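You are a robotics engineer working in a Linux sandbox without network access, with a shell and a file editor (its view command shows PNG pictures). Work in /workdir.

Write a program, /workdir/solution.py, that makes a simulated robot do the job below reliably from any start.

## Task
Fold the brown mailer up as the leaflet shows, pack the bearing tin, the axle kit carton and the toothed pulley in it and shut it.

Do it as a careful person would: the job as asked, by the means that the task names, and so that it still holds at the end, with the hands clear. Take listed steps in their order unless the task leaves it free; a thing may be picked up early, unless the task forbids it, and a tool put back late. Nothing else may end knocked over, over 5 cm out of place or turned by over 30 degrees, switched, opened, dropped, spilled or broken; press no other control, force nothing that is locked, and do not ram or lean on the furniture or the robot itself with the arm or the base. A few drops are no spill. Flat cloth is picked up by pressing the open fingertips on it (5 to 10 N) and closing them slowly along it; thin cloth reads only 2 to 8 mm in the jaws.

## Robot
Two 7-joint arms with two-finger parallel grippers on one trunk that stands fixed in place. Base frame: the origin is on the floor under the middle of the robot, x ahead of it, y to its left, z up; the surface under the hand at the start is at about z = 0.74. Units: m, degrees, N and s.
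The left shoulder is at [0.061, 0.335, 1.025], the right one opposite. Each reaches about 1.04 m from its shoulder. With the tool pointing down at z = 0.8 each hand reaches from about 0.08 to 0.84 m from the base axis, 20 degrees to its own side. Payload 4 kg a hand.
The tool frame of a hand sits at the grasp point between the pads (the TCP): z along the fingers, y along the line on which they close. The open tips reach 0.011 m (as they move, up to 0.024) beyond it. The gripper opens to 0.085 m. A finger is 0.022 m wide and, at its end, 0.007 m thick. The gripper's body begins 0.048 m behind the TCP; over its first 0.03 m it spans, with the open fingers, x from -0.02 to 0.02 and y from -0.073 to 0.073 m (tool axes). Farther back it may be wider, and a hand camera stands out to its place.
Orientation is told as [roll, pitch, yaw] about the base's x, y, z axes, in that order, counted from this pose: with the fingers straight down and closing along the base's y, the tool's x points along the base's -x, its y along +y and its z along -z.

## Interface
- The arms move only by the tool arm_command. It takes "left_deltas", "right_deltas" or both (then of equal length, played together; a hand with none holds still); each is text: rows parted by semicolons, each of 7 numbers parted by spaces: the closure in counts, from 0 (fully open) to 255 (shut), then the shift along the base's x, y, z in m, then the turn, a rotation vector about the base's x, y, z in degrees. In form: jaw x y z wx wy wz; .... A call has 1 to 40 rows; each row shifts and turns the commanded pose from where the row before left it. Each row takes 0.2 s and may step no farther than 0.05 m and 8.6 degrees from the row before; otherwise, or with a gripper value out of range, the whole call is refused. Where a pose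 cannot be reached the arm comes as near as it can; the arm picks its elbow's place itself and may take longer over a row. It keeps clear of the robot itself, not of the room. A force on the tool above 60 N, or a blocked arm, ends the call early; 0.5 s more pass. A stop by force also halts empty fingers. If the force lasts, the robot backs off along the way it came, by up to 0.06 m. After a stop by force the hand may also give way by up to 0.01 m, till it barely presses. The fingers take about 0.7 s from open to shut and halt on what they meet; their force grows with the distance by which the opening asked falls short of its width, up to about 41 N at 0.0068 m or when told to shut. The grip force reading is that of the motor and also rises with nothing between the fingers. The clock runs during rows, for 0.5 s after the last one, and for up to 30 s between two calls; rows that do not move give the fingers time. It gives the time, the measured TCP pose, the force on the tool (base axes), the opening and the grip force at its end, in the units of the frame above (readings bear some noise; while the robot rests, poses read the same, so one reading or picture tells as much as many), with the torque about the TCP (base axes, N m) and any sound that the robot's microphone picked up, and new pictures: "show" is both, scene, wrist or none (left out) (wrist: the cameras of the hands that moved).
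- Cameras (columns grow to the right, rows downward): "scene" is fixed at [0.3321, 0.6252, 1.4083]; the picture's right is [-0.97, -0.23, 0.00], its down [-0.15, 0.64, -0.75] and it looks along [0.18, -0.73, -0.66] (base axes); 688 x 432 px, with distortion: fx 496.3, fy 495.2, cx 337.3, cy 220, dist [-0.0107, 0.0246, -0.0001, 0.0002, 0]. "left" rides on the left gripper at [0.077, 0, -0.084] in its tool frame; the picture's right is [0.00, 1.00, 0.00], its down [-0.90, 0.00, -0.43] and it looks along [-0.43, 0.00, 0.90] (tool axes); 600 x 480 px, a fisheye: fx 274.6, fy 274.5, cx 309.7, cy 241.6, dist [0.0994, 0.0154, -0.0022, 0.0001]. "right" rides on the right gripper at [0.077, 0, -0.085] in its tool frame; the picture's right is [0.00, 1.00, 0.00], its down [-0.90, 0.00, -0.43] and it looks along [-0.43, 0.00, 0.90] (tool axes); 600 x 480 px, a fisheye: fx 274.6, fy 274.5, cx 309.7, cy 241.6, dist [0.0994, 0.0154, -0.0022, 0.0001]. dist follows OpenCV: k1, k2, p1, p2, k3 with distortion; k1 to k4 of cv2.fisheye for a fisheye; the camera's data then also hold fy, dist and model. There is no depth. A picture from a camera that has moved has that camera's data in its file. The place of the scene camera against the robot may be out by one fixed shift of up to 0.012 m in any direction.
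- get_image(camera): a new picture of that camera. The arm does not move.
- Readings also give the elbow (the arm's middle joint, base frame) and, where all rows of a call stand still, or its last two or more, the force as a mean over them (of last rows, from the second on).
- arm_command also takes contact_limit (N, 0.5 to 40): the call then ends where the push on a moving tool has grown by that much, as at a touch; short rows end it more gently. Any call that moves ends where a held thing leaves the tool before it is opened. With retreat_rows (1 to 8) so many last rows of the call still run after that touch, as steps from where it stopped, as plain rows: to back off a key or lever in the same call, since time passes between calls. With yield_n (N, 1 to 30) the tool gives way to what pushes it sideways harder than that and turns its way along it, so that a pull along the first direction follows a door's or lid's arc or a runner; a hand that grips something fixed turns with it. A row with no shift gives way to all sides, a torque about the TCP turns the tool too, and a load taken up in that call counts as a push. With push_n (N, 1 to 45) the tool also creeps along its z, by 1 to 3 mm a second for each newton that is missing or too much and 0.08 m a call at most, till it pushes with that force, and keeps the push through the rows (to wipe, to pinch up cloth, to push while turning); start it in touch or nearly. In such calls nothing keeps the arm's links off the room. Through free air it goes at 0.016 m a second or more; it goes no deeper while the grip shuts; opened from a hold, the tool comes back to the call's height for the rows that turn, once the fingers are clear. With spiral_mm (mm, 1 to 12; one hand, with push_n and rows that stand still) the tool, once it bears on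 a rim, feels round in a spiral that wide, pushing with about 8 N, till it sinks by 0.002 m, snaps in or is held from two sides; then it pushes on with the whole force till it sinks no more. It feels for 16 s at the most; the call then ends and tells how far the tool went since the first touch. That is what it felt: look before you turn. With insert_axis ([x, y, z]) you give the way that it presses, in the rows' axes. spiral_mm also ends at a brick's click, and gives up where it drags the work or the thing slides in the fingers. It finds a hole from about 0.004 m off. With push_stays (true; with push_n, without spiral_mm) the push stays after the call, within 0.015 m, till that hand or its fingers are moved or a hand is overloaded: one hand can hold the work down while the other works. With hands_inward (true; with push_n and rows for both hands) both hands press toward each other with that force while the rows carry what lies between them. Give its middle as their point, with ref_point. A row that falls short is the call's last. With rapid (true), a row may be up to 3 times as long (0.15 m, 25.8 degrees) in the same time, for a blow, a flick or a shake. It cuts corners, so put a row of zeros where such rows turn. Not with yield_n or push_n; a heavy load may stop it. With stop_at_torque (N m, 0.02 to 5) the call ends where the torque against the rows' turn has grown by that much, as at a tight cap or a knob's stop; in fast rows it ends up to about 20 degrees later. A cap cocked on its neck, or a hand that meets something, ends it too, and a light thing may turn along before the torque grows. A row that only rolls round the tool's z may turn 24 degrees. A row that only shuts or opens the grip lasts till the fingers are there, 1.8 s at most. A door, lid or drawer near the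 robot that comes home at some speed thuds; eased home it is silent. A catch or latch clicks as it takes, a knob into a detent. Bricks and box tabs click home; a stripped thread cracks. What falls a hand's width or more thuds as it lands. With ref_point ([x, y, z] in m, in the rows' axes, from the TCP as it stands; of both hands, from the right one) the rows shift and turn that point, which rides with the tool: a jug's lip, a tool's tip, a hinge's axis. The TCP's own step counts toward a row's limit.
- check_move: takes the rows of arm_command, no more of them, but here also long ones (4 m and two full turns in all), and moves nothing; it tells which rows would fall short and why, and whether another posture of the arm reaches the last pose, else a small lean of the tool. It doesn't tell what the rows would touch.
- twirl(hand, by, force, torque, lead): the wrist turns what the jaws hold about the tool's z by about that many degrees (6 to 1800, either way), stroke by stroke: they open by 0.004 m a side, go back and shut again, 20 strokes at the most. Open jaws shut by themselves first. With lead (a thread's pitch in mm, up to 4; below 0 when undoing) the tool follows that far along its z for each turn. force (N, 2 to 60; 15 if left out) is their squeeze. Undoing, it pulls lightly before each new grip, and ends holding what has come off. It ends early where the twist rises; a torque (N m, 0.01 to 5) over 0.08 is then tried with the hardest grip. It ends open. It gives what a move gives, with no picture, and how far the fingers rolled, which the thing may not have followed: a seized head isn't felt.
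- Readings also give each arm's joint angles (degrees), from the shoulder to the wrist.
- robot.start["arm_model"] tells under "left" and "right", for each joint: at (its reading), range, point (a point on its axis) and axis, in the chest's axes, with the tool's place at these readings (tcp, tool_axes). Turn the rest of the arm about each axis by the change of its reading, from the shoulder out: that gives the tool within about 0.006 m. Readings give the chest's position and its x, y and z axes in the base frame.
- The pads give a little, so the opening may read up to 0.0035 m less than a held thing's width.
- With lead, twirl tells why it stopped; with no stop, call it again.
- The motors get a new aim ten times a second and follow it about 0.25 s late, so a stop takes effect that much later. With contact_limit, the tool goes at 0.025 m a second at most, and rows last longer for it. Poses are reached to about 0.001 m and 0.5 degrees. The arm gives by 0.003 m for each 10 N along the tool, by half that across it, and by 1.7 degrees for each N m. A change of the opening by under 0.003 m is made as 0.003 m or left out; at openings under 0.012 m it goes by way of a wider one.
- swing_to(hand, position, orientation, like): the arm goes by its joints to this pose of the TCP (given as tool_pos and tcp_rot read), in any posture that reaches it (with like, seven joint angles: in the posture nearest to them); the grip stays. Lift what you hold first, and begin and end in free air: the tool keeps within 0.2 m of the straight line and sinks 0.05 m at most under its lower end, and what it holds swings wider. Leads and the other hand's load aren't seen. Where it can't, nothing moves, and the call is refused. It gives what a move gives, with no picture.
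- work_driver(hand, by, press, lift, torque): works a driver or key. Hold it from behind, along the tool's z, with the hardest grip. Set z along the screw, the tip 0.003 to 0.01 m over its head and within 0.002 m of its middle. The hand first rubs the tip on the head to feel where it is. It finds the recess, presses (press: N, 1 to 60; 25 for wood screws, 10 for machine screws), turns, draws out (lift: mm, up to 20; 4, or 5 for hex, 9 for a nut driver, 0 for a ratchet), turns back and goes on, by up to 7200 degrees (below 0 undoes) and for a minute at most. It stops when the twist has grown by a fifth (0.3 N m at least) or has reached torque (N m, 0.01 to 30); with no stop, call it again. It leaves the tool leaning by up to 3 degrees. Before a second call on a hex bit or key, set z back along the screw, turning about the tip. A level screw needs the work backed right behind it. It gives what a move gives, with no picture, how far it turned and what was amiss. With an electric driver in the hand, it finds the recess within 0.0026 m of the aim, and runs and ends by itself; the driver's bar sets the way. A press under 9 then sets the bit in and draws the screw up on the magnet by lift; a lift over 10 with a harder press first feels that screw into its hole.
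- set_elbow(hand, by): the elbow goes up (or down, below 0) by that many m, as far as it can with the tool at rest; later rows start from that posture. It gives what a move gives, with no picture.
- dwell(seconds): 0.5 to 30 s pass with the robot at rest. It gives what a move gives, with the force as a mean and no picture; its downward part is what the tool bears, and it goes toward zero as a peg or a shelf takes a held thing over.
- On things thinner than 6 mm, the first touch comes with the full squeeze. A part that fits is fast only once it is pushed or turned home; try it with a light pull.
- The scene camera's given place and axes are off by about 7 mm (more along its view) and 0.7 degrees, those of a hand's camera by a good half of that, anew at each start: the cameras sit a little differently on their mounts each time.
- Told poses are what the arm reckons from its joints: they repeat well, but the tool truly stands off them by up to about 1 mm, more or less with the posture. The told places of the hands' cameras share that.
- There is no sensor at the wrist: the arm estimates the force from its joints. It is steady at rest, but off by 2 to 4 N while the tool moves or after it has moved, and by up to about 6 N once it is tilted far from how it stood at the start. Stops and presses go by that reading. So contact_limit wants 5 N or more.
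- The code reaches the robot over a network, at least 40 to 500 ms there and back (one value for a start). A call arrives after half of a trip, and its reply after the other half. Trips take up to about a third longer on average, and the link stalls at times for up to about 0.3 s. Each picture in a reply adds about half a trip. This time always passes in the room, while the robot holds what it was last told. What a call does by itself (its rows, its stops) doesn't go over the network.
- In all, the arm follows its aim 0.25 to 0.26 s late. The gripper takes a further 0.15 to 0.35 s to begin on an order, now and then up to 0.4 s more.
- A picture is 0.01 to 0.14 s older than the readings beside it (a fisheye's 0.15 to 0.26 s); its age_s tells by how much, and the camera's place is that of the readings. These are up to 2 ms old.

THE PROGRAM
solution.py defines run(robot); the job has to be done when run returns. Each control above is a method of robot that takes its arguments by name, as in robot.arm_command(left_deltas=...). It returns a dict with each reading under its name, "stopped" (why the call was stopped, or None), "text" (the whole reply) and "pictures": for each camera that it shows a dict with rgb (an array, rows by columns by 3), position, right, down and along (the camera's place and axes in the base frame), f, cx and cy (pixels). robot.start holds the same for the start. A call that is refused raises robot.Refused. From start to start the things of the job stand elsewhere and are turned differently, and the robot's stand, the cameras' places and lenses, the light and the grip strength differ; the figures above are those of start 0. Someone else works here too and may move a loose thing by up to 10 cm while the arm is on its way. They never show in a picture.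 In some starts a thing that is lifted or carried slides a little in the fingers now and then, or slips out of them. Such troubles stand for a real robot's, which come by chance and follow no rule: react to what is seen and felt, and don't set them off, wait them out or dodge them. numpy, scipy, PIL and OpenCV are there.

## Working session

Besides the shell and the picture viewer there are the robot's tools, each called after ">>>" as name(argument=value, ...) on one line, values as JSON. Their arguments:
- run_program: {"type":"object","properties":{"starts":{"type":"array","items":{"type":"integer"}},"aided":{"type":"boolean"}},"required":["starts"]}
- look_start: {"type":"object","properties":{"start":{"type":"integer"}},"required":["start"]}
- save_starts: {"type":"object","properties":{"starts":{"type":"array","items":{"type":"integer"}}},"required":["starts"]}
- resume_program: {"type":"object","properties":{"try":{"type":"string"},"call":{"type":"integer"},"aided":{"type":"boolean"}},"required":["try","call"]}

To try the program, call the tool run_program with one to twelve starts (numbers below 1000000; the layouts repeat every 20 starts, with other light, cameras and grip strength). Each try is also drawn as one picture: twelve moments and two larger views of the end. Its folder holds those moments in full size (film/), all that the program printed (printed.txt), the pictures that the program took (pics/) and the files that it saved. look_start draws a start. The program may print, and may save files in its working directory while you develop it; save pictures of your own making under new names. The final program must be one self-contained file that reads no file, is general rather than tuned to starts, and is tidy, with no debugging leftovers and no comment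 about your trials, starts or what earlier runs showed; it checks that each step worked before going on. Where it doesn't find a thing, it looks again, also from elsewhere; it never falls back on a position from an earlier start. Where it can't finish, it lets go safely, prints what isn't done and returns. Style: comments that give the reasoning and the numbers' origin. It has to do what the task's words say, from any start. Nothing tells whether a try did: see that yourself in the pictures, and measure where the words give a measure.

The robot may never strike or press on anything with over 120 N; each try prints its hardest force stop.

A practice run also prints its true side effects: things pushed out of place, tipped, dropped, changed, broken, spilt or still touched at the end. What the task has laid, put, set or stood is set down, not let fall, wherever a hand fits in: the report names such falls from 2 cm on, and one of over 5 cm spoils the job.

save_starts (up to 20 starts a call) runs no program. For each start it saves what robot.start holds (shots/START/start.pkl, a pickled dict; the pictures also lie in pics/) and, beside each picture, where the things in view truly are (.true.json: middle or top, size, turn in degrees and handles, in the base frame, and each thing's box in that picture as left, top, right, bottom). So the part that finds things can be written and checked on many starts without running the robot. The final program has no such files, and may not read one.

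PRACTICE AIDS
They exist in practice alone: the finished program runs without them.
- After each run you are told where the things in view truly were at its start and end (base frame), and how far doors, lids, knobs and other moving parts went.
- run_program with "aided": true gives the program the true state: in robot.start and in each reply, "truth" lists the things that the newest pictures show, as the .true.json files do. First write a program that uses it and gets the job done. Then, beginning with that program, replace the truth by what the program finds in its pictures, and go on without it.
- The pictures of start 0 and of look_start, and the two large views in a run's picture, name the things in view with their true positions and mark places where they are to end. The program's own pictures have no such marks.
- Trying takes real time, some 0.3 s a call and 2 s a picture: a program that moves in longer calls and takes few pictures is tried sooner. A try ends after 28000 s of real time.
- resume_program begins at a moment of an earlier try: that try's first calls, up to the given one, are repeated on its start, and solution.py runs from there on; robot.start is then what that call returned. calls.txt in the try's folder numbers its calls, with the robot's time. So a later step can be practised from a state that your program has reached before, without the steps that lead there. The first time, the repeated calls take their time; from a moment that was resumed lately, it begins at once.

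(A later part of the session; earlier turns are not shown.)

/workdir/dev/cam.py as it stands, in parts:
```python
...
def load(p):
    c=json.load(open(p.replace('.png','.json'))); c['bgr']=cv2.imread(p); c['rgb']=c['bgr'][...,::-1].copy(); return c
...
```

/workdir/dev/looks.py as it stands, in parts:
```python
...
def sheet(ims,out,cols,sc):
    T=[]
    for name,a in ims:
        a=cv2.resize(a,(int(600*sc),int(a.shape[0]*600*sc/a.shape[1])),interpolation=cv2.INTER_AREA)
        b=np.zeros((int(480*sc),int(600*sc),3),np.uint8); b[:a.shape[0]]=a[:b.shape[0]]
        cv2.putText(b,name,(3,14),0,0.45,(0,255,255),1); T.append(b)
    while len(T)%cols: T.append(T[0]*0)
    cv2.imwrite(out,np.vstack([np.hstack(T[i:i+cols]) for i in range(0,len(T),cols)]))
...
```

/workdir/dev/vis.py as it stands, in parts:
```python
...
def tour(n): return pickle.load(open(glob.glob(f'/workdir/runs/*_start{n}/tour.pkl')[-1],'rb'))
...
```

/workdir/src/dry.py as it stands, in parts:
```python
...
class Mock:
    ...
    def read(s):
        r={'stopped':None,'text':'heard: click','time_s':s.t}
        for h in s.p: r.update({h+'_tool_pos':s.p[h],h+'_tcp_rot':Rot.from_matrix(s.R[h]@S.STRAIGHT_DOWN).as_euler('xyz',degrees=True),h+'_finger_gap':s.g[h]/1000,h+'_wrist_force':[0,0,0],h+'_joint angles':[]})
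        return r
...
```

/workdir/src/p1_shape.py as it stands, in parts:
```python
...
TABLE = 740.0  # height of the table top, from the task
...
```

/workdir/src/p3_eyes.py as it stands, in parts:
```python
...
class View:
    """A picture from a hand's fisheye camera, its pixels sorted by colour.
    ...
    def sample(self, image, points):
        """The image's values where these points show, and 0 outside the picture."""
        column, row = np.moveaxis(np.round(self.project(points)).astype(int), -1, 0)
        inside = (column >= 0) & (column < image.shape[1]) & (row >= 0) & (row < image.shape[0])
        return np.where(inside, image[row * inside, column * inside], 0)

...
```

```bash
cd /workdir; cat src/p5_job.py
```

```text
# ---------------------------------------------------------------- laying out the table

def distance_to_blank(frame, point):
    """From a point of the table to the flat blank lying at that frame; below 0 on it."""
    u, v = frame.to_local(point)[:2]
    return -max(cv2.pointPolygonTest(np.float32(panel.outline), (float(u), float(v)), True) for panel in PANELS.values())


def sliding_path(start, goal, leaflet_x):
    """Small steps from one place of the flat blank to another, pulled back from the leaflet."""
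    corners = np.array([(u, v, 0) for panel in PANELS.values() for u, v in panel.outline], float)
    limit = leaflet_x - 12
    at_first = max(limit, start.to_base(corners)[:, 0].max())
    path = []
    for part in np.linspace(0, 1, int(start.apart(goal) / 12) + 2):
        frame = start.toward(goal, part)
        over = frame.to_base(corners)[:, 0].max() - np.interp(part, [0, 0.3], [at_first, limit])
        path.append(frame._replace(x=frame.x - max(0, over)))
    return path


def caging(corner, slack, w):
    """The shut fingers in a corner between an ear and a side flap, the camera toward the other hand."""
    a, b = corner
    return Pose(np.array([a * (136 + 11 + slack), b * (57.5 + 8 + slack), w]), axes(W, -a * U), 0.0)


def best_cage(path):
    """The pair of opposite corners in which the hands can follow most of the path, and how much."""
    def possible(corners, frame):
        poses = {k: caging(corners[k], 0, 0).in_base(frame) for k in SIDE}
        across = poses[LEFT].tip - poses[RIGHT].tip
        # Beyond 72 degrees one arm would have to reach over the other.
        return across[1] > norm(across) * cos(72) and all(258 < stretch(k, poses[k]) < 720 for k in SIDE)

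    def followed(corners):
        return len(list(itertools.takewhile(lambda frame: possible(corners, frame), path)))

    pairs = [{RIGHT: (a, b), LEFT: (-a, -b)} for a in (1, -1) for b in (1, -1)]
    corners = max(pairs, key=lambda pair: (followed(pair), pair[RIGHT][0]))
    return corners, followed(corners)


# Where a thing goes in the box, and how the hand leans there: `forward` keeps the gripper's body
# off the upright lid, `inward` its knuckles off the side walls.
Slot = namedtuple('Slot', 'u v forward inward')
SLOTS = {'axle kit carton': Slot(36, 3, 10, 17), 'bearing tin': Slot(-25, 28, 19, 14), 'toothed pulley': Slot(-21, -23, 0, 10)}


# ---------------------------------------------------------------- the job

class Job:
    def __init__(self, robot):
        self.arms = Arms(robot)
        self.box = Mailer()
        self.items = [Item('axle kit carton', 84, 34, False), Item('bearing tin', 49, 49, True),
                      Item('toothed pulley', 51, 51, True)]
        self.eyes = Eyes(robot, self.box, self.items)
        self.workplace = None

    # ------------------------------------------------------------ small moves

    def go(self, k, *poses, **options):
        return self.arms.move({k: [pose.in_base(self.box.frame) for pose in poses]}, **options)

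    def go_both(self, ways, **options):
        return self.arms.move({k: [pose.in_base(self.box.frame) for pose in poses] for k, poses in ways.items()}, **options)

    def told(self, k):
        return self.arms.told[k].in_frame(self.box.frame)

    def felt(self, k):
        return self.arms.measured(k).in_frame(self.box.frame)

    def withdraw(self, *hands):
        """Straight up, then out to the side from where the hand looks on."""
        ways = {}
        for k in hands:
            up = self.told(k).raised_to(140)
            up = up.shifted(V * np.clip(-12 - up.tip[1], -10, 0))  # away from the lid
            ways[k] = [up, viewing(k), viewing(k)]
            if heading_of(k, self.arms.told[k].R) > 200:  # the camera swings round beside the box, not over it
                ways[k].insert(1, up._replace(tip=viewing(k).tip))
        self.go_both(ways)
        for k in hands:
            self.arms.settle(k)

    def look(self, *creases):
        """Updates the mailer's place and these creases; returns how far the mailer had moved."""
        before = self.box.frame
        if not self.eyes.follow_mailer(creases):
            raise Trouble('the mailer is not where it was')
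        return before.apart(self.box.frame)

    def press(self, k, pose, force):
        """Comes down on the card from just above it and keeps pressing; returns the height it stands at."""
        self.go(k, pose.shifted(15 * W), pose.shifted(3 * W).slow(6))
        self.go(k, *[self.told(k)] * 5, push_n=force, push_stays=True)
        self.arms.settle(k)
        return self.felt(k).tip[2] - pose.tip[2]

    def hold_down(self, k, pose, height=60):
        """One hand pins the mailer to the table. It looks again on the way, in case the mailer was moved."""
        for _ in range(4):
            up = self.told(k).raised_to(height)
            self.go(k, up._replace(R=pose.R), pose.raised_to(up.tip[2]), *[pose.raised_to(height)] * 2)
            if self.look() < 4:
                break
        off = self.press(k, pose, 22)
        if abs(off) > 5:
            raise Trouble('the %s hand came down %.0f mm off the card' % (SIDE[k], off))

    def lift_flap(self, k, lift):
        """Brings a flat flap upright while the other hand holds the card behind its crease."""
        start = lift(0)
        beside = start.shifted(12 * k * U)
        self.go(k, beside.raised_to(max(100, self.told(k).tip[2])), beside.shifted(15 * W), beside.shifted(15 * W))
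        self.arms.settle(k)
        # The edge is only 3 mm high, so the table is felt for rather than trusted to the millimetre.
        self.go(k, beside.shifted(4 * W).slow(6), beside.shifted(-2.5 * W).slow(2.5), beside.shifted(-2.5 * W))
        down = (np.clip(self.felt(k).tip[2] - beside.tip[2], -2.5, 2) - 0.7) * W
        self.go(k, beside.shifted(down), start.shifted(down).slow(3.1), start.shifted(down))
        print('edge', down[2].round(1), self.felt(k).tip - start.tip, self.arms.force(k))
        self.go(k, *[lift(a).shifted(down * max(0, 1 - a / 10))
                     for a in (1, 2, 4, 6, 9, 12, 16, 20, 25, 30, 36, 43, 50, 57, 64, 72, 80, 90)])

    # ------------------------------------------------------------ the things to pack

    def nearer_hand(self, item):
        return LEFT if item.frame.y > self.box.frame.y else RIGHT

    def grasp_for(self, k, item, forward):
        """The grasp, in the base frame, that leaves the fingers and the elbow most room.

        The hand leans about the line on which it closes, so the pads stay upright on the thing.
        """
        if item.is_round:
            headings = np.arange(40, 221, 15)
        else:
            along = -k * item.frame.yaw % 180
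            headings = [h for h in (along, along + 180) if 10 < h < 300]
        centre = item.frame.origin + W * item.height / 2
        depth = (item.height / 2 - 3.8 - 11 * sin(forward)) / cos(forward)  # the pads' corners clear flat card

        def grasp(heading):
            R = upright(k, heading)
            R = rot(R[:, 1], -forward) @ R
            return Pose(centre + depth * R[:, 2], R, item.width)

        def room(heading):
            pose = grasp(heading)
            fingers = [centre + side * pose.R[:, 1] * (item.width / 2 + 16) for side in (1, -1)]
            gaps = [distance_to_item(other, finger) - 13 for finger in fingers
                    for other in self.items if other is not item and other.frame]
            return min([20, stretch(k, pose) - 255] + gaps) - abs(heading - 90) / 100

        return grasp(max(headings, key=room))

    def pick(self, item, forward):
        """Grips a thing and lifts it a little. Returns the hand and the grasp."""
        for _ in range(4):
            k = self.nearer_hand(item)
            grasp = self.grasp_for(k, item, forward)
            ready = grasp._replace(gap=min(OPEN, item.width + 18))
            high = max(self.arms.told[k].tip[2], TABLE + 140)
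            self.arms.move({k: [self.arms.told[k].raised_to(high), ready.raised_to(high), *[ready.shifted(45 * W)] * 2]})
            self.arms.settle(k)
            before = item.frame
            if not self.eyes.follow_item(item, [k]):
                self.search(item)
            elif item.frame.apart(before, 0 if item.is_round else 40) < 12:
                shift = item.frame.origin - before.origin
                turn = rot(W, 0 if item.is_round else wrap(item.frame.yaw - before.yaw, 180))
                grasp, ready = (pose._replace(tip=pose.tip + shift, R=turn @ pose.R) for pose in (grasp, ready))
                self.arms.move({k: [ready.shifted(20 * W)]})
                if not self.arms.move({k: [ready.slow(5)]}, contact_limit=10):
                    shut = grasp.with_gap(item.width - 10)
                    self.arms.move({k: [shut, shut, shut.shifted(18 * W).slow(9)]})
                    if self.holds(k, item):
                        return k, grasp
                self.arms.move({k: [self.arms.told[k].with_gap(ready.gap), ready.shifted(60 * W)]})
            if self.nearer_hand(item) != k:
                self.withdraw(k)
        raise Trouble('the %s could not be picked up' % item.name)

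    def holds(self, k, item):
        return item.width - 6 < self.arms.gap(k) < item.width + 4

    def search(self, item):
        """Looks for a thing over the whole table."""
        self.withdraw(*SIDE)
        if not any(self.eyes.find_item(item, pictures) for pictures in self.tour()):
            raise Trouble('the %s is nowhere to be seen' % item.name)
        self.withdraw(*SIDE)

    def tour(self):
        """Yields pictures of the table from one pair of places after another, with the wrists turned between."""
        for x, y, z, heading in ((440, 170, 290, 10), (430, 250, 250, 90), (400, 240, 240, 175), (450, 400, 280, 60)):
            poses = {k: Pose(np.array([x, -k * y, TABLE + z]), upright(k, heading)) for k in SIDE}
            self.arms.move({k: [self.arms.told[k].raised_to(TABLE + 240), pose, pose] for k, pose in poses.items()})
            yield self.eyes.pictures()

    def park(self, item, is_free):
        """Sets a thing down at the nearest spot that the folding leaves alone."""
        others = [other for other in self.items if other is not item]
        spots = [np.array([x, y, TABLE]) for x in range(360, 601, 20) for y in range(-560, 561, 20)
                 if self.eyes.table_edge + 70 < x < self.eyes.leaflet_x - 110 and y * item.frame.y > 0]
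        spots.sort(key=lambda spot: norm(spot - item.frame.origin))
        spot = next((spot for spot in spots if is_free(spot, item.radius + 8)
                     and all(distance_to_item(other, spot) > item.radius + 35 for other in others)), None)
        if spot is None:
            raise Trouble('there is no room for the ' + item.name)
        k, grasp = self.pick(item, 0 if stretch(self.nearer_hand(item), Pose(item.frame.origin, STRAIGHT_DOWN)) > 275 else 12)
        shut = grasp.with_gap(item.width - 10)
        there = shut.shifted(spot - item.frame.origin)
        self.arms.move({k: [shut.shifted(24 * W), there.shifted(24 * W).slow(25), there.shifted(0.5 * W).slow(6)]})
        if self.holds(k, item):
            item.frame = item.frame._replace(x=spot[0], y=spot[1])
        loose = self.arms.told[k].with_gap(min(OPEN, item.width + 14))
        self.arms.move({k: [loose, loose, loose.shifted(90 * W), loose.shifted(90 * W)]})
        if not self.eyes.follow_item(item, [k]):
            self.search(item)

    # ------------------------------------------------------------ getting ready

    def survey(self):
        pictures = []
        for count, more in enumerate(self.tour(), 1):
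            pictures += more
            if count >= 3 and self.eyes.survey(pictures):
                break
        else:
            raise Trouble('the mailer or a thing to pack is nowhere to be seen')
        # Square to the robot, the lid away from it; 230 leave room for a hand behind the upright lid.
        self.workplace = Frame(np.clip(self.eyes.leaflet_x - 230, 440, 470), 0.0, -90.0)

    def clear_table(self, path):
        """Moves aside whatever the blank would sweep, or a hand would meet at the side flaps."""
        def is_free(point, radius):
            u, v, _ = self.workplace.to_local(point)
            in_reach = abs(u) < 305 + radius and -200 < v < 130 + radius
            return not in_reach and all(distance_to_blank(frame, point) > radius + 25 for frame in path[1::2])

        for _ in range(7):
            in_the_way = [item for item in self.items if not is_free(item.frame.origin, item.radius)]
            if not in_the_way:
                return
            self.park(max(in_the_way, key=lambda item: abs(item.frame.y)), is_free)
        raise Trouble('the table could not be cleared')

    def square_up(self):
        """Slides the flat blank into place, caged between two fingertips."""
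        goal = self.workplace._replace(x=min(self.workplace.x, self.eyes.leaflet_x - 312))  # the blank is 298 long
        for _ in range(7):
            self.clear_table(sliding_path(self.box.frame, goal, self.eyes.leaflet_x))
            if self.box.frame.apart(goal) < 15:
                return
            path = sliding_path(self.box.frame, goal, self.eyes.leaflet_x)
            corners, count = best_cage(path)
            if count < 2:
                raise Trouble('the blank lies out of reach')
            self.go_both({k: [self.told(k).raised_to(110), caging(corners[k], 9, 110), caging(corners[k], 9, 70)] for k in SIDE})
            for k in SIDE:
                self.arms.settle(k)
            if self.look() > 10:
                continue
            self.go_both({k: [caging(corners[k], 9, 10), caging(corners[k], 9, 0.4).slow(4), caging(corners[k], 0.7, 0.4).slow(4)]
                          for k in SIDE})
            self.arms.move({k: [caging(corners[k], 0.7, 0.4).in_base(frame) for frame in path[1:count]] for k in SIDE})
            self.box.frame = path[count - 1]
            self.go_both({k: [caging(corners[k], 5, 0.4), caging(corners[k], 5, 20).slow(10), caging(corners[k], 5, 110)] for k in SIDE})
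            self.look()
        raise Trouble('the blank could not be slid into place')

    # ------------------------------------------------------------ folding

    def take_ear(self, e):
        """The right hand lifts the right ear of an end wall and grips it, as a handle for the wall."""
        for _ in range(3):
            self.hold_down(LEFT, pressing(-38, e * 88, W - 0.5 * U, U, 40.0))
            self.look(wall(e))
            self.lift_flap(RIGHT, lambda a: ear_lift(e, a))
            self.go(RIGHT, ear_grip(e, 0, 88, 36, 12), ear_grip(e, 0, 80, 36, 4), *[ear_grip(e, 0)] * 3)
            self.withdraw(LEFT)
            if self.arms.gap(RIGHT) > CARD / 2:
                return
            self.go(RIGHT, *[ear_grip(e, 0, 80, 36)] * 2)
            self.withdraw(RIGHT)
        raise Trouble('the ear of the %s could not be lifted' % wall(e))

    def raise_wall(self, e):
        """Card springs back to about 0.58 of the angle it was held at, so the wall is held at 146 degrees."""
        self.withdraw(*SIDE)
        self.look()
        self.take_ear(e)
        self.go(LEFT, flap_hold(LEFT).raised_to(60))
        self.press(LEFT, flap_hold(LEFT), 22)
        self.go(RIGHT, *[ear_grip(e, a) for a in np.linspace(0, 146, 31)])
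        self.arms.wait(20)
        self.go(RIGHT, *[ear_grip(e, a) for a in np.linspace(146, 88, 13)])
        self.box.angles.update({wall(e): 88, ear(LEFT, e): -8})
        self.withdraw(LEFT)
        self.look(wall(e))
        grip = self.told(RIGHT)
        self.arms.move({RIGHT: [grip.in_base(self.workplace).slow(12)]})
        self.box.frame = self.workplace
        self.go(RIGHT, *[grip.with_gap(30)] * 2, grip.with_gap(30).drawn_back(80))
        self.withdraw(RIGHT)
        self.look(wall(e), ear(LEFT, e), ear(RIGHT, e))
        if self.box.angles[wall(e)] < 68:
            raise Trouble('the %s does not stay up' % wall(e))

    def fold_ear(self, k, e):
        """Pushed nearly flat on its wall and held, an ear springs back to a little over 90 degrees."""
        angles = self.box.angles
        for attempt in range(3):
            first = angles[wall(e)]
            start = ear_push(k, e, first, -10, 14)
            self.go(k, start.drawn_back(75).raised_to(140), start.drawn_back(75), start.slow(25))
            # The push also takes the wall back to about 72 degrees.
            stroke = np.linspace(-10, 168 + 5 * attempt, 24)
            poses = [ear_push(k, e, np.interp(a, [90, 160], [first, min(first, 74)]), a) for a in stroke]
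            self.go(k, *poses)
            self.arms.wait(10)
            self.go(k, *poses[:10:-1], poses[11].drawn_back(90))
            angles.update({wall(e): min(first, 74), ear(k, e): 95})
            self.withdraw(k)
            self.look(wall(e), ear(k, e))
            if angles[ear(k, e)] > 84:
                return
        raise Trouble('the %s does not stay in' % ear(k, e))

    def true_back_wall(self, k):
        """Under 84 degrees an ear's corner stands so high that a side wall cannot be rolled over it."""
        angles = self.box.angles
        for top in (94, 97, 100):
            if angles[wall(BACK)] > 84:
                return
            first = angles[wall(BACK)] - 4
            start = back_nudge(k, first, 8)
            beside = start.shifted(110 * k * U + 10 * W)
            self.go(k, beside.raised_to(160), beside, start.slow(25), *[back_nudge(k, a) for a in np.linspace(first, top, 8)])
            self.arms.wait(2)
            print('nudge', self.felt(k).tip - self.told(k).tip, self.arms.force(k))
            end = back_nudge(k, 80)
            self.go(k, end.slow(8), beside.slow(30))
            angles[wall(BACK)] = 87
            self.withdraw(k)
            self.look(wall(BACK))
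        if angles[wall(BACK)] < 82:
            raise Trouble('the back wall does not stand upright')

    def fold_ears(self, k):
        self.hold_down(-k, flap_hold(-k))
        for e in END:
            self.look(wall(e))
            self.fold_ear(k, e)
        if k == LEFT:
            self.true_back_wall(k)
        self.withdraw(-k)

    def take_front_wall(self, k):
        """Grips the front wall as it leans and sets it upright."""
        angles = self.box.angles
        for _ in range(4):
            ready = front_grip(k, angles[wall(FRONT)], 34)
            self.go(k, ready.drawn_back(60).raised_to(140), *[ready.drawn_back(60)] * 2)
            self.arms.settle(k)
            if self.look() > 4:
                continue
            self.go(k, ready.slow(20), *[front_grip(k, angles[wall(FRONT)])] * 3)
            if CARD / 2 < self.arms.gap(k) < 2 * CARD:
                self.go(k, *[front_grip(k, a) for a in np.linspace(angles[wall(FRONT)], 84, 4)])
                angles[wall(FRONT)] = 84
                return
            self.go(k, ready, ready, ready.drawn_back(60))
            self.withdraw(k)
            self.look(wall(FRONT))
        raise Trouble('the front wall could not be gripped')

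    def pinch_side(self, k):
        """Closes the fingers on both walls, low down, so that the tabs scrape over the base to their slots."""
        for lean, gap, w, u in ((4, 48, 24, 92), (0, 38, 14, 92), (0, 28, 14, 92), (0, 20, 14, 91), (0, 0, 14, 84)):
            self.go(k, *[side_pinch(k, lean, w, gap, u)] * 2)
        for _ in range(4):
            self.arms.wait(0.5)
            print('pinch', self.arms.gap(k))
            if self.arms.gap(k) < 4 * CARD:
                return
            # The tabs have jammed on the base. Rocking the hand outward lifts the inner wall off it.
            self.go(k, *[side_pinch(k, -6, 14, 26, 92)] * 2)
            self.go(k, *[side_pinch(k, -6, 14, 0, 81)] * 2, *[side_pinch(k, a, 15, 0, 83) for a in (-2, 2, 6, 9, 4, 0)])

    def roll_side(self, k):
        """Raises an outer side wall, rolls the inner one over the ears and presses its tabs into the slots."""
        self.look(*map(wall, END))
        self.take_front_wall(-k)
        hold, scoop = front_grip(-k, 84), side_scoop(k)
        # Tipped by 8.5 degrees, the box lifts the far end of the flap by 45 mm.
        self.go_both({-k: [tipping(-k, hold, a) for a in np.linspace(1, 8.5, 5)],
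                      k: [scoop.drawn_back(55).raised_to(130), scoop.drawn_back(55)]})
        self.go(k, scoop.slow(10), scoop)
        self.go_both({-k: [tipping(-k, hold, a) for a in (6, 4, 2, 0)] + [hold.shifted(-2 * W)],
                      k: [side_fork(k, 40, 0).with_gap(0).slow(6)]})
        self.go(k, *[side_fork(k, 40, 0)] * 4,
                *[side_fork(k, a, b) for a, b in zip(range(40, 90, 7), (2, 5, 8, 10, 12, 13, 14, 15))],
                *[side_fork(k, 90, b) for b in (25, 35, 45, 55, 65, 75, 83, 90)],
                *[side_pinch(k, lean, w) for lean, w in ((32, 46), (24, 44), (16, 42), (9, 37))])
        self.look()
        self.arms.heard = ''
        self.pinch_side(k)
        pinched = self.arms.gap(k)
        hold = front_grip(-k, 90)
        self.go(-k, hold.shifted(-2 * W).slow(3))
        top = pressing(k * 84, -6, W + 0.1 * k * U, -V, w=73)
        self.go(k, *[side_pinch(k, 0, 14, 30, 100)] * 2, side_pinch(k, 0, 100, 30, 100), *[top.shifted(25 * W)] * 2)
        off = self.press(k, top, 18)
        print('side', pinched, off, self.arms.heard)
        self.box.angles.update(dict.fromkeys(side_panels(k) + [ear(k, e) for e in END] + [wall(FRONT)], 90))
        self.withdraw(k)
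        self.go(-k, hold, *[front_grip(-k, 90, 30)] * 2)
        self.withdraw(-k)
        self.look(*map(wall, END))
        if 'click' not in self.arms.heard:
            raise Trouble('the tabs of the %s side wall did not click home' % SIDE[k])

    # ------------------------------------------------------------ packing and shutting

    def pack(self, item):
        slot = SLOTS[item.name]
        for _ in range(4):
            k, grasp = self.pick(item, slot.forward)
            shut = grasp.with_gap(item.width - 10)
            R = rot(V, -np.sign(slot.u) * slot.inward) @ axes(W - V * tan(slot.forward), -V)
            # The thing is tilted with the hand; its lower edge is to end 1 mm over the floor.
            centre = np.array([slot.u, slot.v, CARD + 1 + item.width / 2 * sin(slot.inward) + item.height / 2])
            there = Pose(centre + R @ shut.R.T @ (shut.tip - item.frame.origin - W * item.height / 2), R, shut.gap)
            # It comes down clear of its neighbour and of the wall, and is slid the last 4 mm.
            down = there.shifted(-4 * V + 1.5 * W)
            above = down.drawn_back(100)
            beside = above._replace(tip=np.array([k * 200, -20, above.tip[2]]))
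            self.arms.move({k: [shut.raised_to(TABLE + 60).slow(20)]})
            self.go(k, beside.slow(25), beside)
            self.look(wall(BACK))
            if self.holds(k, item):
                self.go(k, above.slow(25), down.drawn_back(25).slow(15), down.slow(6), there.slow(3))
                loose = there.with_gap(item.width + 6)
                self.go(k, loose, loose, loose.drawn_back(110).slow(20))
            self.withdraw(k)
            self.look()
            item.frame = Frame(*self.box.frame.to_base(centre)[:2], self.box.frame.yaw + 90)
            if self.eyes.sees_inside(item):
                return
            self.search(item)
        raise Trouble('the %s did not get into the box' % item.name)

    def fold_wing(self, k, gap):
        """One finger sweeps the wing round, then the hand closes on wing and lid."""
        angles = dict(self.box.angles)
        behind = wing_push(k, angles, 0, 16)
        self.go(k, behind.drawn_back(70).raised_to(150), behind.drawn_back(70), behind.slow(25),
                *[wing_push(k, angles, a) for a in range(0, 136, 9)])
        self.go(k, *[lid_grip(k, angles, g, u).slow(4) for g, u in ((48, 46), (36, 48), (24, 52), (gap, 55), (gap, 55))])

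    def shut(self):
        angles = self.box.angles
        self.look(wall(BACK), 'lid')
        self.go(RIGHT, wall_pinch(RIGHT, 40).raised_to(140), wall_pinch(RIGHT, 40).slow(20), *[wall_pinch(RIGHT)] * 2)
        self.look(wall(BACK), 'lid')
        self.fold_wing(LEFT, 0)
        print('wing gap', self.arms.gap(LEFT))
        angles[wing(LEFT)] = 180
        self.go(RIGHT, *[wall_pinch(RIGHT, 30)] * 2)
        self.withdraw(RIGHT)
        self.look(wall(BACK), 'lid')
        self.fold_wing(RIGHT, 12)
        self.look()
        self.arms.wait(4)
        self.go(RIGHT, *[lid_grip(RIGHT, angles, g, u).slow(4) for g, u in ((24, 52), (40, 50), (60, 45))],
                *[wing_push(RIGHT, angles, a) for a in range(135, 80, -9)], wing_push(RIGHT, angles, 88).drawn_back(100))
        angles[wing(RIGHT)] = 95
        self.withdraw(RIGHT)
        self.look(wing(RIGHT))
        self.close_lid()

    def close_lid(self):
        angles = self.box.angles

        def at(lid):
            return {**angles, 'lid': lid}

        self.go(LEFT, *[lid_grip(LEFT, at(a)) for a in np.linspace(angles['lid'], 45, 9)])
        angles['lid'] = 45
        self.look()
        start = tuck_push(RIGHT, angles, 0, 45, 15)
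        self.go(RIGHT, self.told(RIGHT).raised_to(250), start.raised_to(250), start,
                *[tuck_push(RIGHT, angles, a, np.interp(a, [40, 108], [45, 38])) for a in np.linspace(0, 108, 13)])
        self.look()
        stages = ((50, 109, 37), (55, 110, 35), (59, 110, 32), (63, 110, 30), (66, 108, 28), (68, 107, 26))
        self.go_both({LEFT: [lid_grip(LEFT, at(a)) for a, _, _ in stages],
                      RIGHT: [tuck_push(RIGHT, at(a), t, q) for a, t, q in stages]})
        angles.update({'lid': 68, 'tuck flap': 107})
        self.look()
        away = tuck_push(RIGHT, angles, 107, 26, 14)
        self.go(RIGHT, away.slow(7), away.shifted(45 * W), lid_press(RIGHT, angles, 25), lid_press(RIGHT, angles).slow(8))
        self.look()
        loose = lid_grip(LEFT, angles, 14).shifted(4 * outer_face('lid', angles, 0, 0)[1])
        self.go(LEFT, loose, loose, loose.drawn_back(70).slow(8))
        self.look()
        self.withdraw(LEFT)
        self.look()
        self.go(RIGHT, *[lid_press(RIGHT, at(a)) for a in np.linspace(68, 90, 8)])
        print('lid', self.felt(RIGHT).tip, self.arms.force(RIGHT), self.arms.heard[-30:])
        self.look()
        self.go(RIGHT, *[self.told(RIGHT)] * 5, push_n=10)
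        self.arms.settle(RIGHT)
        print('lid', self.felt(RIGHT).tip, self.arms.force(RIGHT), self.arms.heard[-30:])
        self.look()
        self.withdraw(RIGHT)
        self.arms.wait(10)
        self.look()

    def steps(self):
        """The leaflet's order."""
        yield 'find the things', self.survey
        yield 'lay the blank square', self.square_up
        for e in END:
            yield 'raise the ' + wall(e), lambda: self.raise_wall(e)
        for k in SIDE:
            yield 'fold the %s ears in' % SIDE[k], lambda: self.fold_ears(k)
        for k in SIDE:
            yield 'roll the %s side wall in' % SIDE[k], lambda: self.roll_side(k)
        for item in self.items:
            yield 'pack the ' + item.name, lambda: self.pack(item)
        yield 'shut the lid', self.shut


def distance_to_item(item, point):
    """From a point of the table to the outline of a thing."""
    along, across = np.abs(item.frame.to_local(point)[:2])
    if item.is_round:
        return np.hypot(along, across) - item.width / 2
    return np.hypot(max(0, along - item.length / 2), max(0, across - item.width / 2))
```

```bash
cd /workdir; cat src/stub_eyes.py src/main_dev.py src/build.sh dev/vis.py src/x2.py src/dry.py src/sub.py; cat /tmp/v1.py; ls runs
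```

```text
# ---------------------------------------------------------------- STUB eyes (truth)
import pickle, sys
np.set_printoptions(precision=1, suppress=True, linewidth=200)
def short(k): return ''.join(w[0] for w in k.split()).upper() if ' ' in k else k
class Eyes:
    def __init__(s, robot, box, items):
        s.robot, s.box, s.items = robot, box, items; s.T = {}; s.n = 0; s.table_edge = 290; s.leaflet_x = 780
        s.upd(robot.start)
    def upd(s, r):
        seen = {t['name'].replace('brown mailer ', ''): t for t in r.get('truth', []) or []}
        s.T.update(seen); return seen
    def pictures(s, hands=SIDE):
        out = []; s.seen = {}
        for k in hands:
            r = s.robot.get_image(camera=SIDE[k]); s.seen.update(s.upd(r)); out.append((k, r['pictures'][SIDE[k]]))
        if len(hands) > 1: r = s.robot.get_image(camera='scene'); s.seen.update(s.upd(r)); out.append((0, r['pictures']['scene']))
        f = sys._getframe(1); tag = []
        while f and f.f_code.co_name != 'run':
            if f.f_code.co_name not in ('look', 'follow_mailer', '<lambda>', '<genexpr>'): tag.append(f.f_code.co_name)
            f = f.f_back
        s.tag = '<'.join(tag[:2])
        if type(s.robot).__name__ != 'Mock':
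            pickle.dump(dict(tag=s.tag, pics=out, seen=s.seen, T=s.T, frame=s.box.frame and tuple(s.box.frame), angles=dict(s.box.angles)), open('look_%03d.pkl' % s.n, 'wb'))
        s.n += 1
        return out
    def fr(s, n): t = s.T[n]; return Frame(1000 * t['centre'][0], 1000 * t['centre'][1], t['yaw'])
    def survey(s, pictures):
        s.box.frame = s.fr('brown mailer')
        for i in s.items: i.frame = s.fr(i.name)
        return True
    def follow_mailer(s, creases):
        s.pictures()
        if type(s.robot).__name__ == 'Mock': return True
        s.box.frame = s.fr('brown mailer')
        for c in creases:
            if c in s.seen: s.box.angles[c] = s.seen[c]['now']
        now = {k: round(t['now']) for k, t in s.seen.items() if 'now' in t}; old = getattr(s, 'old', {})
        print('%d %s' % (s.n - 1, s.tag), ' '.join('%s=%d' % (short(k), a) for k, a in sorted(now.items()) if abs(a - old.get(k, 0)) > 1), '| %.0f %.0f %.0f' % s.box.frame, 'TILT %s' % s.T['brown mailer']['tilt'] if s.T['brown mailer']['tilt'] else '')
        s.old = {**old, **{k: a for k, a in now.items() if abs(a - old.get(k, 0)) > 1}}
        return True
    def follow_item(s, item, hands):
        s.pictures(hands)
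        if type(s.robot).__name__ == 'Mock': return True
        if item.name in s.seen: item.frame = s.fr(item.name)
        print('%d %s' % (s.n - 1, s.tag), item.name in s.seen, '%.0f %.0f %.0f' % item.frame)
        return item.name in s.seen
    def find_item(s, item, pictures):
        if item.name in s.seen: item.frame = s.fr(item.name); return True
    def sees_inside(s, item):
        if type(s.robot).__name__ == 'Mock': return True
        s.pictures(); item.frame = s.fr(item.name); p = s.box.frame.to_local(1000 * np.array(s.T[item.name]['centre']))
        print(item.name, 'at', p, 'yaw', item.frame.yaw - s.box.frame.yaw, s.T[item.name]['tilt']); return abs(p[0]) < 70 and abs(p[1]) < 50


PRESET={}
def run(robot, first=FIRST, last=LAST):
    if 'left_tool_pos' not in robot.start: robot.start.update(robot.dwell(seconds=0.5))
    job = Job(robot)
    for i, (name, step) in enumerate(job.steps()):
        if i < first:
            continue
        if i == first and first > 0:
            job.eyes.upd(robot.get_image(camera='scene'))
            job.eyes.pictures(); job.eyes.survey([]); job.workplace = Frame(470, 0, -90)
            job.box.angles.update(PRESET)
            for n, t in job.eyes.T.items():
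                if 'now' in t: job.box.angles[n] = t['now']
        if i == first and first == 6 and job.box.angles[wall(BACK)] < 84:
            job.hold_down(RIGHT, flap_hold(RIGHT)); job.true_back_wall(LEFT); job.withdraw(RIGHT)
        if i > last: break
        print('==', i, name, 't=%.0f' % job.arms.reading['time_s'])
        try: step()
        except Trouble as t:
            print('TROUBLE', t, [job.arms.reading[h + '_joint angles'] for h in ('left', 'right')]); job.eyes.follow_mailer([]); return
#!/bin/bash
# build.sh [first [last]] : dev build on truth
cd /workdir/src; (cat p1_shape.py p2_arms.py stub_eyes.py p4_moves.py p5_job.py; echo "FIRST,LAST=${1:-0},${2:-99}"; cat main_dev.py) > ../solution.py
import sys,pickle,glob,time,cv2,numpy as np
sys.path[:0]=['/workdir/dev']
np.set_printoptions(precision=2,suppress=True,linewidth=200)
src=''.join(open('/workdir/src/'+f).read() for f in ('p1_shape.py','p2_arms.py','p3_eyes.py'))
exec(compile(src,'sol','exec'))
from looks import sheet
def tour(n): return pickle.load(open(glob.glob(f'/workdir/runs/*_start{n}/tour.pkl')[-1],'rb'))
def look(r,n): return pickle.load(open(glob.glob('/workdir/runs/%03d_*/look_%03d.pkl'%(r,n))[0],'rb'))
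def true_frame(T,n='brown mailer'): t=T[n]; return Frame(1000*t['centre'][0],1000*t['centre'][1],t['yaw'])
def overlay(v,corners=None,classes=False):
    a=v.lens['rgb'][...,::-1].copy()
    if classes: a[v.verdict>0]=a[v.verdict>0]//2+np.uint8([0,0,100]); a[v.verdict<0]=a[v.verdict<0]//2+np.uint8([100,40,0])
    if corners is not None:
        for f,l in zip(FIRST_CORNER,FIRST_CORNER[1:]):
            o=corners[(f+l)//2:l]; pts=np.vstack([np.linspace(p,q,8) for p,q in zip(o,np.roll(o,-1,0))])
            cv2.polylines(a,[np.int32(v.project(pts)*16)],True,(0,255,0),1,cv2.LINE_AA,4)
    if hasattr(v,'outline'):
        for p in v.project(v.at+v.outline@v.R.T): a[int(round(p[1]))%480,int(round(p[0]))%600]=(255,0,255)
    return a
def run(robot):
    arms = Arms(robot); out = [(k, robot.start['pictures'][SIDE[k]]) for k in SIDE] + [(0, robot.start['pictures']['scene'])]; T = {}
    meas = [arms.measured(k) for k in SIDE] + [None]
    for t in robot.start.get('truth', []): T[t['name']] = t
    for x, y, z, heading, lean in ((500, 170, 250, 180, 0), (460, 230, 200, 90, 40)):
        poses = {k: Pose(np.array([x, -k * y, TABLE + z]), rot(U, k * lean) @ upright(k, heading)) for k in SIDE}
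        arms.move({k: [pose, pose] for k, pose in poses.items()})
        for k in SIDE:
            r = robot.get_image(camera=SIDE[k]); out.append((k, r['pictures'][SIDE[k]])); meas.append(arms.measured(k))
            for t in r.get('truth', []): T[t['name']] = t
    pickle.dump(dict(pics=out, T=T, meas=[m and tuple(m) for m in meas], start={k: v for k, v in robot.start.items() if k != 'pictures'}), open('tour.pkl', 'wb'))
"""dry run of solution.py on a mock robot: clearances, stretch, heading, low footprint"""
import sys,pickle,json; sys.path[:0]=['/workdir','/workdir/dev']
import numpy as np, solution as S, clear as C
from scipy.spatial.transform import Rotation as Rot
from scipy.spatial import cKDTree
N=int(sys.argv[1]); first=int(sys.argv[2]); last=int(sys.argv[3])
class Mock:
    dry=True
    def __init__(s):
        s.start=pickle.load(open(f'/workdir/shots/{N}/start.pkl','rb')); T={}
        for c in ('scene','left','right'): T.update({x['name']:x for x in json.load(open(f'/workdir/shots/{N}/pics/000_{c}.true.json'))['things']})
        s.start['truth']=list(T.values()); s.t=0; s.low=[]; s.last=None
        s.p={h:np.array(s.start[h+'_tool_pos']) for h in ('left','right')}; s.R={h:Rot.from_euler('xyz',s.start[h+'_tcp_rot'],degrees=True).as_matrix()@S.STRAIGHT_DOWN for h in s.p}; s.g={h:85. for h in s.p}; s.held={h:0 for h in s.p}
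    def pose(s,h): return S.Pose(1000*s.p[h]+s.R[h][:,2]*S.reach(s.g[h]),s.R[h],s.g[h])
    def read(s):
        r={'stopped':None,'text':'heard: click','time_s':s.t}
        for h in s.p: r.update({h+'_tool_pos':s.p[h],h+'_tcp_rot':Rot.from_matrix(s.R[h]@S.STRAIGHT_DOWN).as_euler('xyz',degrees=True),h+'_finger_gap':s.g[h]/1000,h+'_wrist_force':[0,0,0],h+'_joint angles':[]})
        return r
    def dwell(s,seconds): s.t+=seconds; return s.read()
    def get_image(s,camera): s.t+=.4; return {'pictures':{camera:None}}
    def arm_command(s,left_deltas=None,right_deltas=None,**kw):
        f=sys._getframe(1); st=[]
        while f:
            if f.f_code.co_name=='run': job=f.f_locals['job']; break
            if f.f_code.co_name not in('move','go','go_both','<lambda>'): st.append(f.f_code.co_name)
            f=f.f_back
        rows={h:[list(map(float,r.split())) for r in d.split(';')] for h,d in (('left',left_deltas),('right',right_deltas)) if d}
        n=len(next(iter(rows.values()))); worst={}; s.t+=.2*n+.8
        def note(key,val,txt):
            if key not in worst or val<worst[key][0]: worst[key]=(val,txt)
        for i in range(n):
            for h,v in rows.items():
                r=v[i]; assert np.linalg.norm(r[1:4])<=.05 and np.linalg.norm(r[4:])<=8.6,r
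                s.p[h]=s.p[h]+r[1:4]; s.R[h]=Rot.from_rotvec(np.radians(r[4:])).as_matrix()@s.R[h]; s.g[h]=min(85,85.2*(1-r[0]/255))
            F=job.box.frame
            if F is None or st[-1] in ('survey',) : F=S.Frame(2000,0,0)
            P={h:s.pose(h).in_frame(F) for h in s.p}
            for h in rows:
                k=1 if h=='right' else -1; d=S.stretch(k,s.pose(h)); hd=S.heading_of(k,s.R[h])
                if d<265 or d>700: note(h[0]+' stretch',d,'%.0f'%d)
                if hd<-15 or hd>290: note(h[0]+' heading',hd,'%.0f'%hd)
                if P[h].tip[2]<330:
                    for d,part,thing in C.clearance(P[h],job.box.angles):
                        if d<7 and part not in('pad','back'): note(h[0]+' '+S.short(thing),d,'%.0f/%s@%d'%(d,part,i))
                    w=np.vstack(list(C.world(P[h]).values())); w=w[w[:,2]<21]
                    if len(w) and st[-1] not in('square_up','pack'): s.low.append(w[:,:2])
            if np.linalg.norm(P['left'].tip-P['right'].tip)<450:
                d=cKDTree(np.vstack(list(C.world(P['left']).values()))).query(np.vstack(list(C.world(P['right']).values()))[::3])[0].min()
                if d<30: note('HANDS',d,'%.0f@%d'%(d,i))
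        if worst: print('  ','<'.join(st[:2]),n,' '.join(k+'='+v[1] for k,v in worst.items()))
        r=s.read()
        if st[:2]==['withdraw','take_ear']: r['right_finger_gap']=.0032
        if st[0]=='take_front_wall':
            for h in rows: r[h+'_finger_gap']=max(r[h+'_finger_gap'],.0032)
        if st[0] in('pick','park','pack'):
            for h in rows: r[h+'_finger_gap']+=.009*(s.g[h]<45)
        return r
m=Mock()
if first>=6:
    for x in m.start['truth']:
        if x['name']=='brown mailer': x['centre']=[.47,0,.74]; x['yaw']=-90
    S.PRESET.update({n:95 for n in S.PANELS if 'ear' in n}); S.PRESET.update({'back wall':71,'front wall':74})
    if first>=8: S.PRESET.update({n:90 for n in S.PANELS if 'ear' in n or 'wall' in n})
S.run(m,first,last); print('time',m.t)
if m.low:
    L=np.vstack(m.low)
    for a in range(140,400,30):
        q=L[(abs(L[:,0])>=a)&(abs(L[:,0])<a+30)]
        if len(q): print('low |u|',a,'v %.0f..%.0f'%(q[:,1].min(),q[:,1].max()),end='; ')
def sub(f,*pairs):
    s=open(f).read()
    for a,b in pairs:
        assert s.count(a)==1,(a,s.count(a)); s=s.replace(a,b)
    open(f,'w').write(s)
exec(open('/workdir/dev/vis.py').read())
ims=[]
for n in (21,22,23,24,25,26,30):
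    d=tour(n); t0=time.time(); views=[View(k,p).trace(200,800) for k,p in d['pics'] if k]; t1=time.time()
    F=true_frame(d['T']); flat=corners_at({})
    P=likely_places(views,{},range(300,641,20),range(-260,261,20),range(-180,180,8),3); t2=time.time()
    def model(p):
        for v in views: v.mount(p[3:9] if v.hand>0 else p[9:])
        return Frame(*p[:3]).to_base(flat)
    p=fit_outline(views,model,[*P[0]]+[0]*12,[50,50,20]+[3,3,3,.4,.4,.4]*2); t3=time.time()
    c=model(p); r=np.concatenate([nearest_edges(v,c,v.outline)[0] for v in views]); i=abs(r)<2.5
    print(n,np.array(P[0])-F,'err',p[:3]-F,p[3:9],p[9:],'in %.2f mean %.2f sd %.2f mis %.3f'%(i.mean(),r[i].mean(),r[i].std(),mismatch(views,c)),'%.1f %.1f %.1f'%(t1-t0,t2-t1,t3-t2))
    if n in(25,26): ims+=[(str(n),overlay(v,c,True)) for v in views[::2]]
sheet(ims,'/tmp/a.png',3,0.9)
002_start10
003_start10
004_start10
005_start10
006_start10
007_start10
008_start1
009_start1
010_start1
011_start18
012_start18
013_start10
014_start10
015_start10
016_start10
017_start10
018_start10
019_start10
020_start10
021_start10
022_start10
023_start10
024_start10
025_start10
026_start10
027_start10
028_start10
029_start20
029_start21
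029_start22
029_start23
029_start24
029_start25
029_start26
029_start27
029_start28
029_start29
029_start30
029_start31
```

```bash
cd /workdir; cat dev/looks.py; cat > /tmp/v2.py <<'E'
exec(open('/workdir/dev/vis.py').read())
ims=[]
for n in (21,25,30):
    d=tour(n)
    for i in (3,5,6): ims.append((str(n),d['pics'][i][1]['rgb'][...,::-1].copy()))
sheet(ims,'/tmp/a.png',3,0.85)
print({k:(v['centre'],v.get('size'),v.get('yaw')) for k,v in d['T'].items() if 'mailer ' not in k})
E
python3 /tmp/v2.py
```

```text
"""sheet of look_NNN.pkl pictures: looks.py out cols scale run:n:k ..."""
import sys,pickle,cv2,numpy as np
def sheet(ims,out,cols,sc):
    T=[]
    for name,a in ims:
        a=cv2.resize(a,(int(600*sc),int(a.shape[0]*600*sc/a.shape[1])),interpolation=cv2.INTER_AREA)
        b=np.zeros((int(480*sc),int(600*sc),3),np.uint8); b[:a.shape[0]]=a[:b.shape[0]]
        cv2.putText(b,name,(3,14),0,0.45,(0,255,255),1); T.append(b)
    while len(T)%cols: T.append(T[0]*0)
    cv2.imwrite(out,np.vstack([np.hstack(T[i:i+cols]) for i in range(0,len(T),cols)]))
if __name__=='__main__':
    import glob
    ims=[]
    for s in sys.argv[4:]:
        r,n,k=s.split(':'); d=pickle.load(open(glob.glob('/workdir/runs/%03d_*/look_%03d.pkl'%(int(r),int(n)))[0],'rb'))
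        ims.append((s,dict(d['pics'])[int(k)]['rgb'][...,::-1]))
    sheet(ims,sys.argv[1],int(sys.argv[2]),float(sys.argv[3]))
{'brown mailer': ([0.463, 0.014, 0.741], [0.176, 0.113, 0.003], -86.0), 'bearing tin': ([0.413, 0.363, 0.748], [0.049, 0.049, 0.016], -91.0), 'axle kit carton': ([0.435, -0.304, 0.748], [0.084, 0.034, 0.016], -79.0), 'toothed pulley': ([0.547, -0.26, 0.748], [0.051, 0.051, 0.016], -85.0)}
```

View /tmp/a.png

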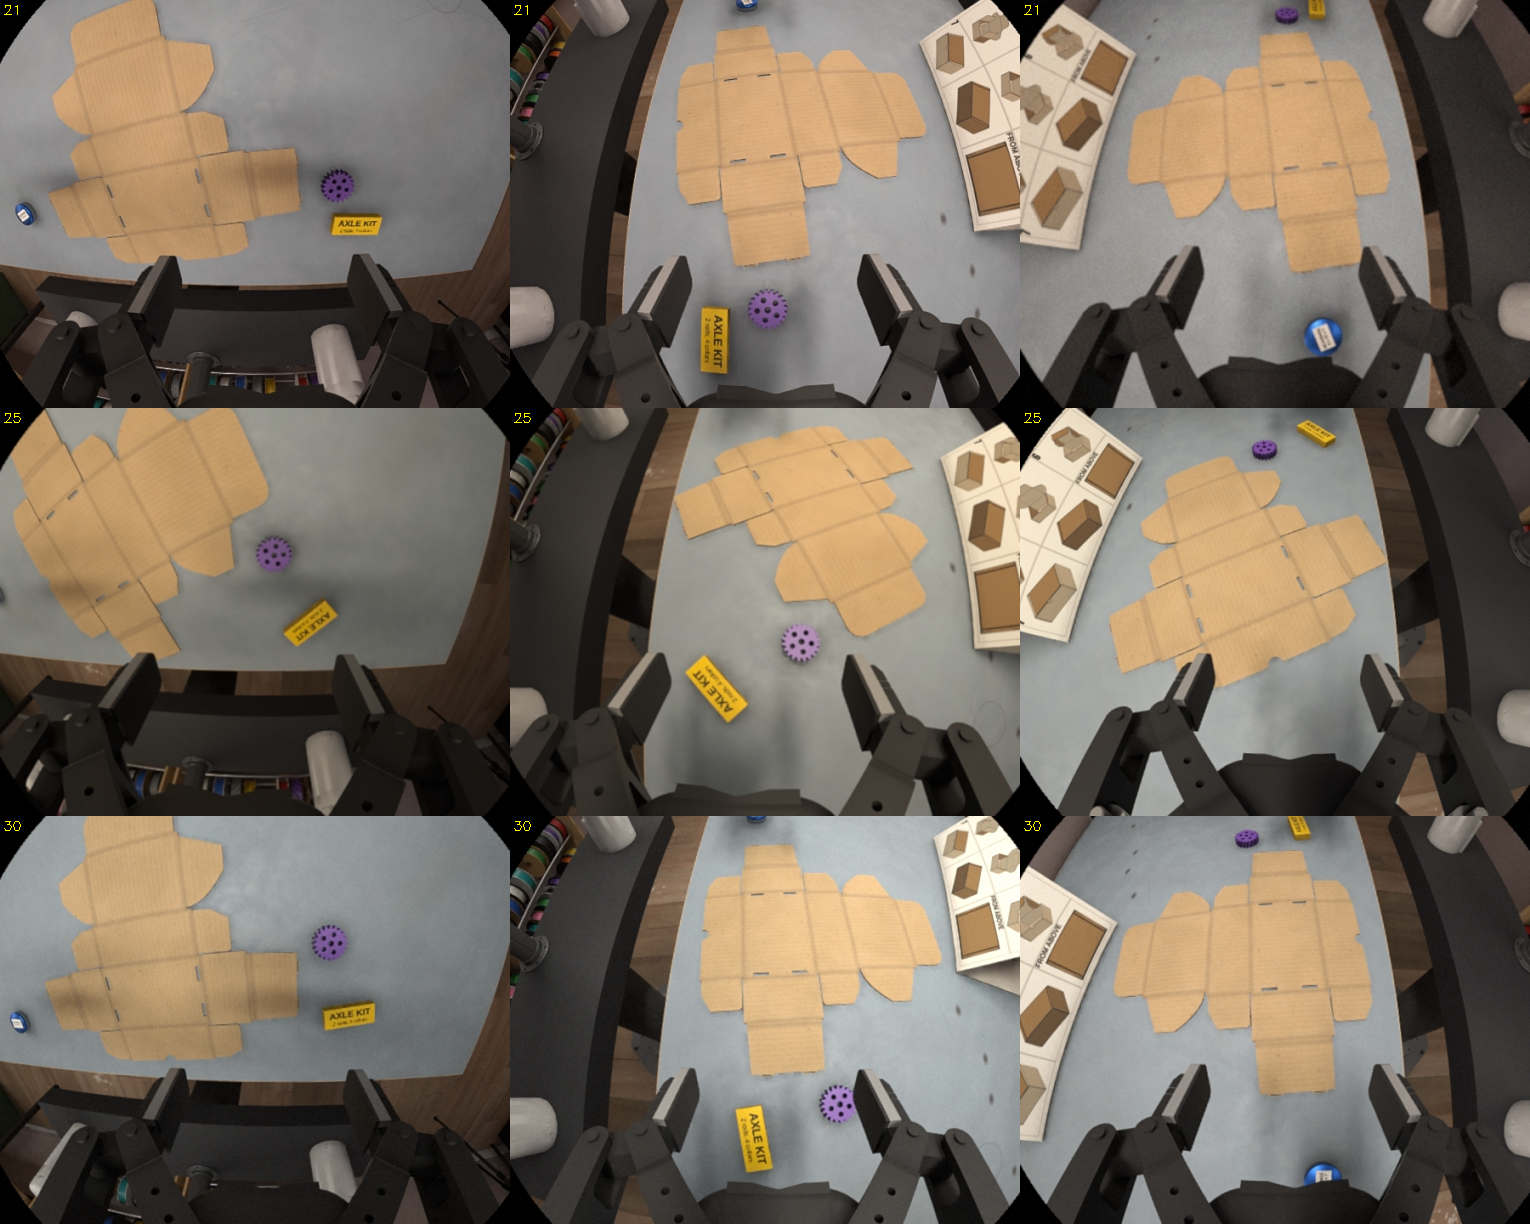

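```bash
cd /workdir; cat > /tmp/v2.py <<'E'
exec(open('/workdir/dev/vis.py').read())
ims=[]
xs,ys=np.arange(100,1000,4.),np.arange(-560,561,4.)
G=np.stack([*np.meshgrid(xs,ys,indexing='ij'),np.full((len(xs),len(ys)),TABLE)],-1)
for n in (21,22,23,24,25,26,30):
    d=tour(n); views=[View(k,p) for k,p in d['pics'][3:]]
    t=sum(v.sample(v.table,G) for v in views); c=sum(v.sample(v.card,G) for v in views); b=sum(v.sample(v.light>1.25,G) for v in views)
    a=np.uint8(np.stack([np.minimum(t*100,255),b*60,np.minimum(c*80,255)],-1))[::-1,::-1]
    ims.append((str(n),cv2.resize(a,(600,480))))
    v=views[2]; P=np.array([[x,0,TABLE] for x in range(700,900,10)]); print(n,v.sample(v.warmth,P),v.sample(v.light,P),sep='\n')
sheet(ims,'/tmp/a.png',4,0.6)
E
python3 /tmp/v2.py | head -12; ls shots | tr '\n' ' '; python3 -c "
import json
for t in json.load(open('/workdir/shots/8/pics/000_scene.true.json'))['things']:
    if 'mailer ' not in t['name']: print(t)"
```

```text
21
[ 0.54  0.55  0.55  0.55  0.04 -0.01 -0.    0.   -0.01  0.01  0.16  0.17  0.17  0.17  0.38  0.58  0.57  0.31  0.17  0.17]
[1.07 1.07 1.08 1.07 1.05 1.04 1.01 1.01 0.97 0.84 1.16 1.23 1.32 1.35 0.82 0.63 0.65 1.   1.43 1.42]
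22
[-0.01 -0.   -0.   -0.01 -0.01 -0.01  0.16  0.18  0.63  0.72  0.71  0.71  0.72  0.72  0.73  0.72  0.72  0.73  0.74  0.42]
[1.17 1.16 1.13 1.12 1.09 0.98 1.23 1.33 0.77 0.81 0.83 0.84 0.83 0.83 0.84 0.83 0.84 0.84 0.84 0.88]
23
[-0.01 -0.01 -0.01 -0.01 -0.01 -0.01 -0.01 -0.02 -0.02 -0.01 -0.01 -0.01 -0.01  0.12  0.16  0.17  0.17  0.16  0.55  0.59]
[1.11 1.12 1.13 1.11 1.12 1.11 1.09 1.08 1.07 1.07 1.04 1.01 0.92 0.73 1.28 1.34 1.38 1.43 0.54 0.55]
24
[-0.    0.08  0.18  0.64  0.7   0.71  0.7   0.72  0.71  0.7   0.73  0.72  0.41  0.16  0.17  0.19  0.17  0.16  0.17  0.16]
[0.96 0.75 1.16 0.66 0.73 0.74 0.74 0.73 0.74 0.75 0.73 0.74 0.75 1.38 1.37 1.25 1.37 1.38 1.37 1.37]
0 1 10 11 12 13 14 15 16 17 18 19 2 3 4 5 6 7 8 9 {'name': 'brown mailer', 'centre': [0.401, -0.146, 0.741], 'size': [0.176, 0.113, 0.003], 'yaw': -42.0, 'tilt': 0, 'foot_top_z': [0.74, 0.743], 'box': [302, 183, 360, 250]}
{'name': 'bearing tin', 'centre': [0.325, 0.238, 0.748], 'size': [0.049, 0.049, 0.016], 'yaw': -79.0, 'tilt': 0, 'foot_top_z': [0.74, 0.756], 'box': [200, 286, 220, 305]}
{'name': 'axle kit carton', 'centre': [0.325, -0.444, 0.748], 'size': [0.084, 0.034, 0.016], 'yaw': -83.0, 'tilt': 0, 'foot_top_z': [0.74, 0.756], 'box': [422, 184, 454, 209]}
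{'name': 'toothed pulley', 'centre': [0.426, -0.4, 0.748], 'size': [0.051, 0.051, 0.016], 'yaw': -69.0, 'tilt': 0, 'foot_top_z': [0.74, 0.756], 'box': [398, 165, 417, 183]}
```

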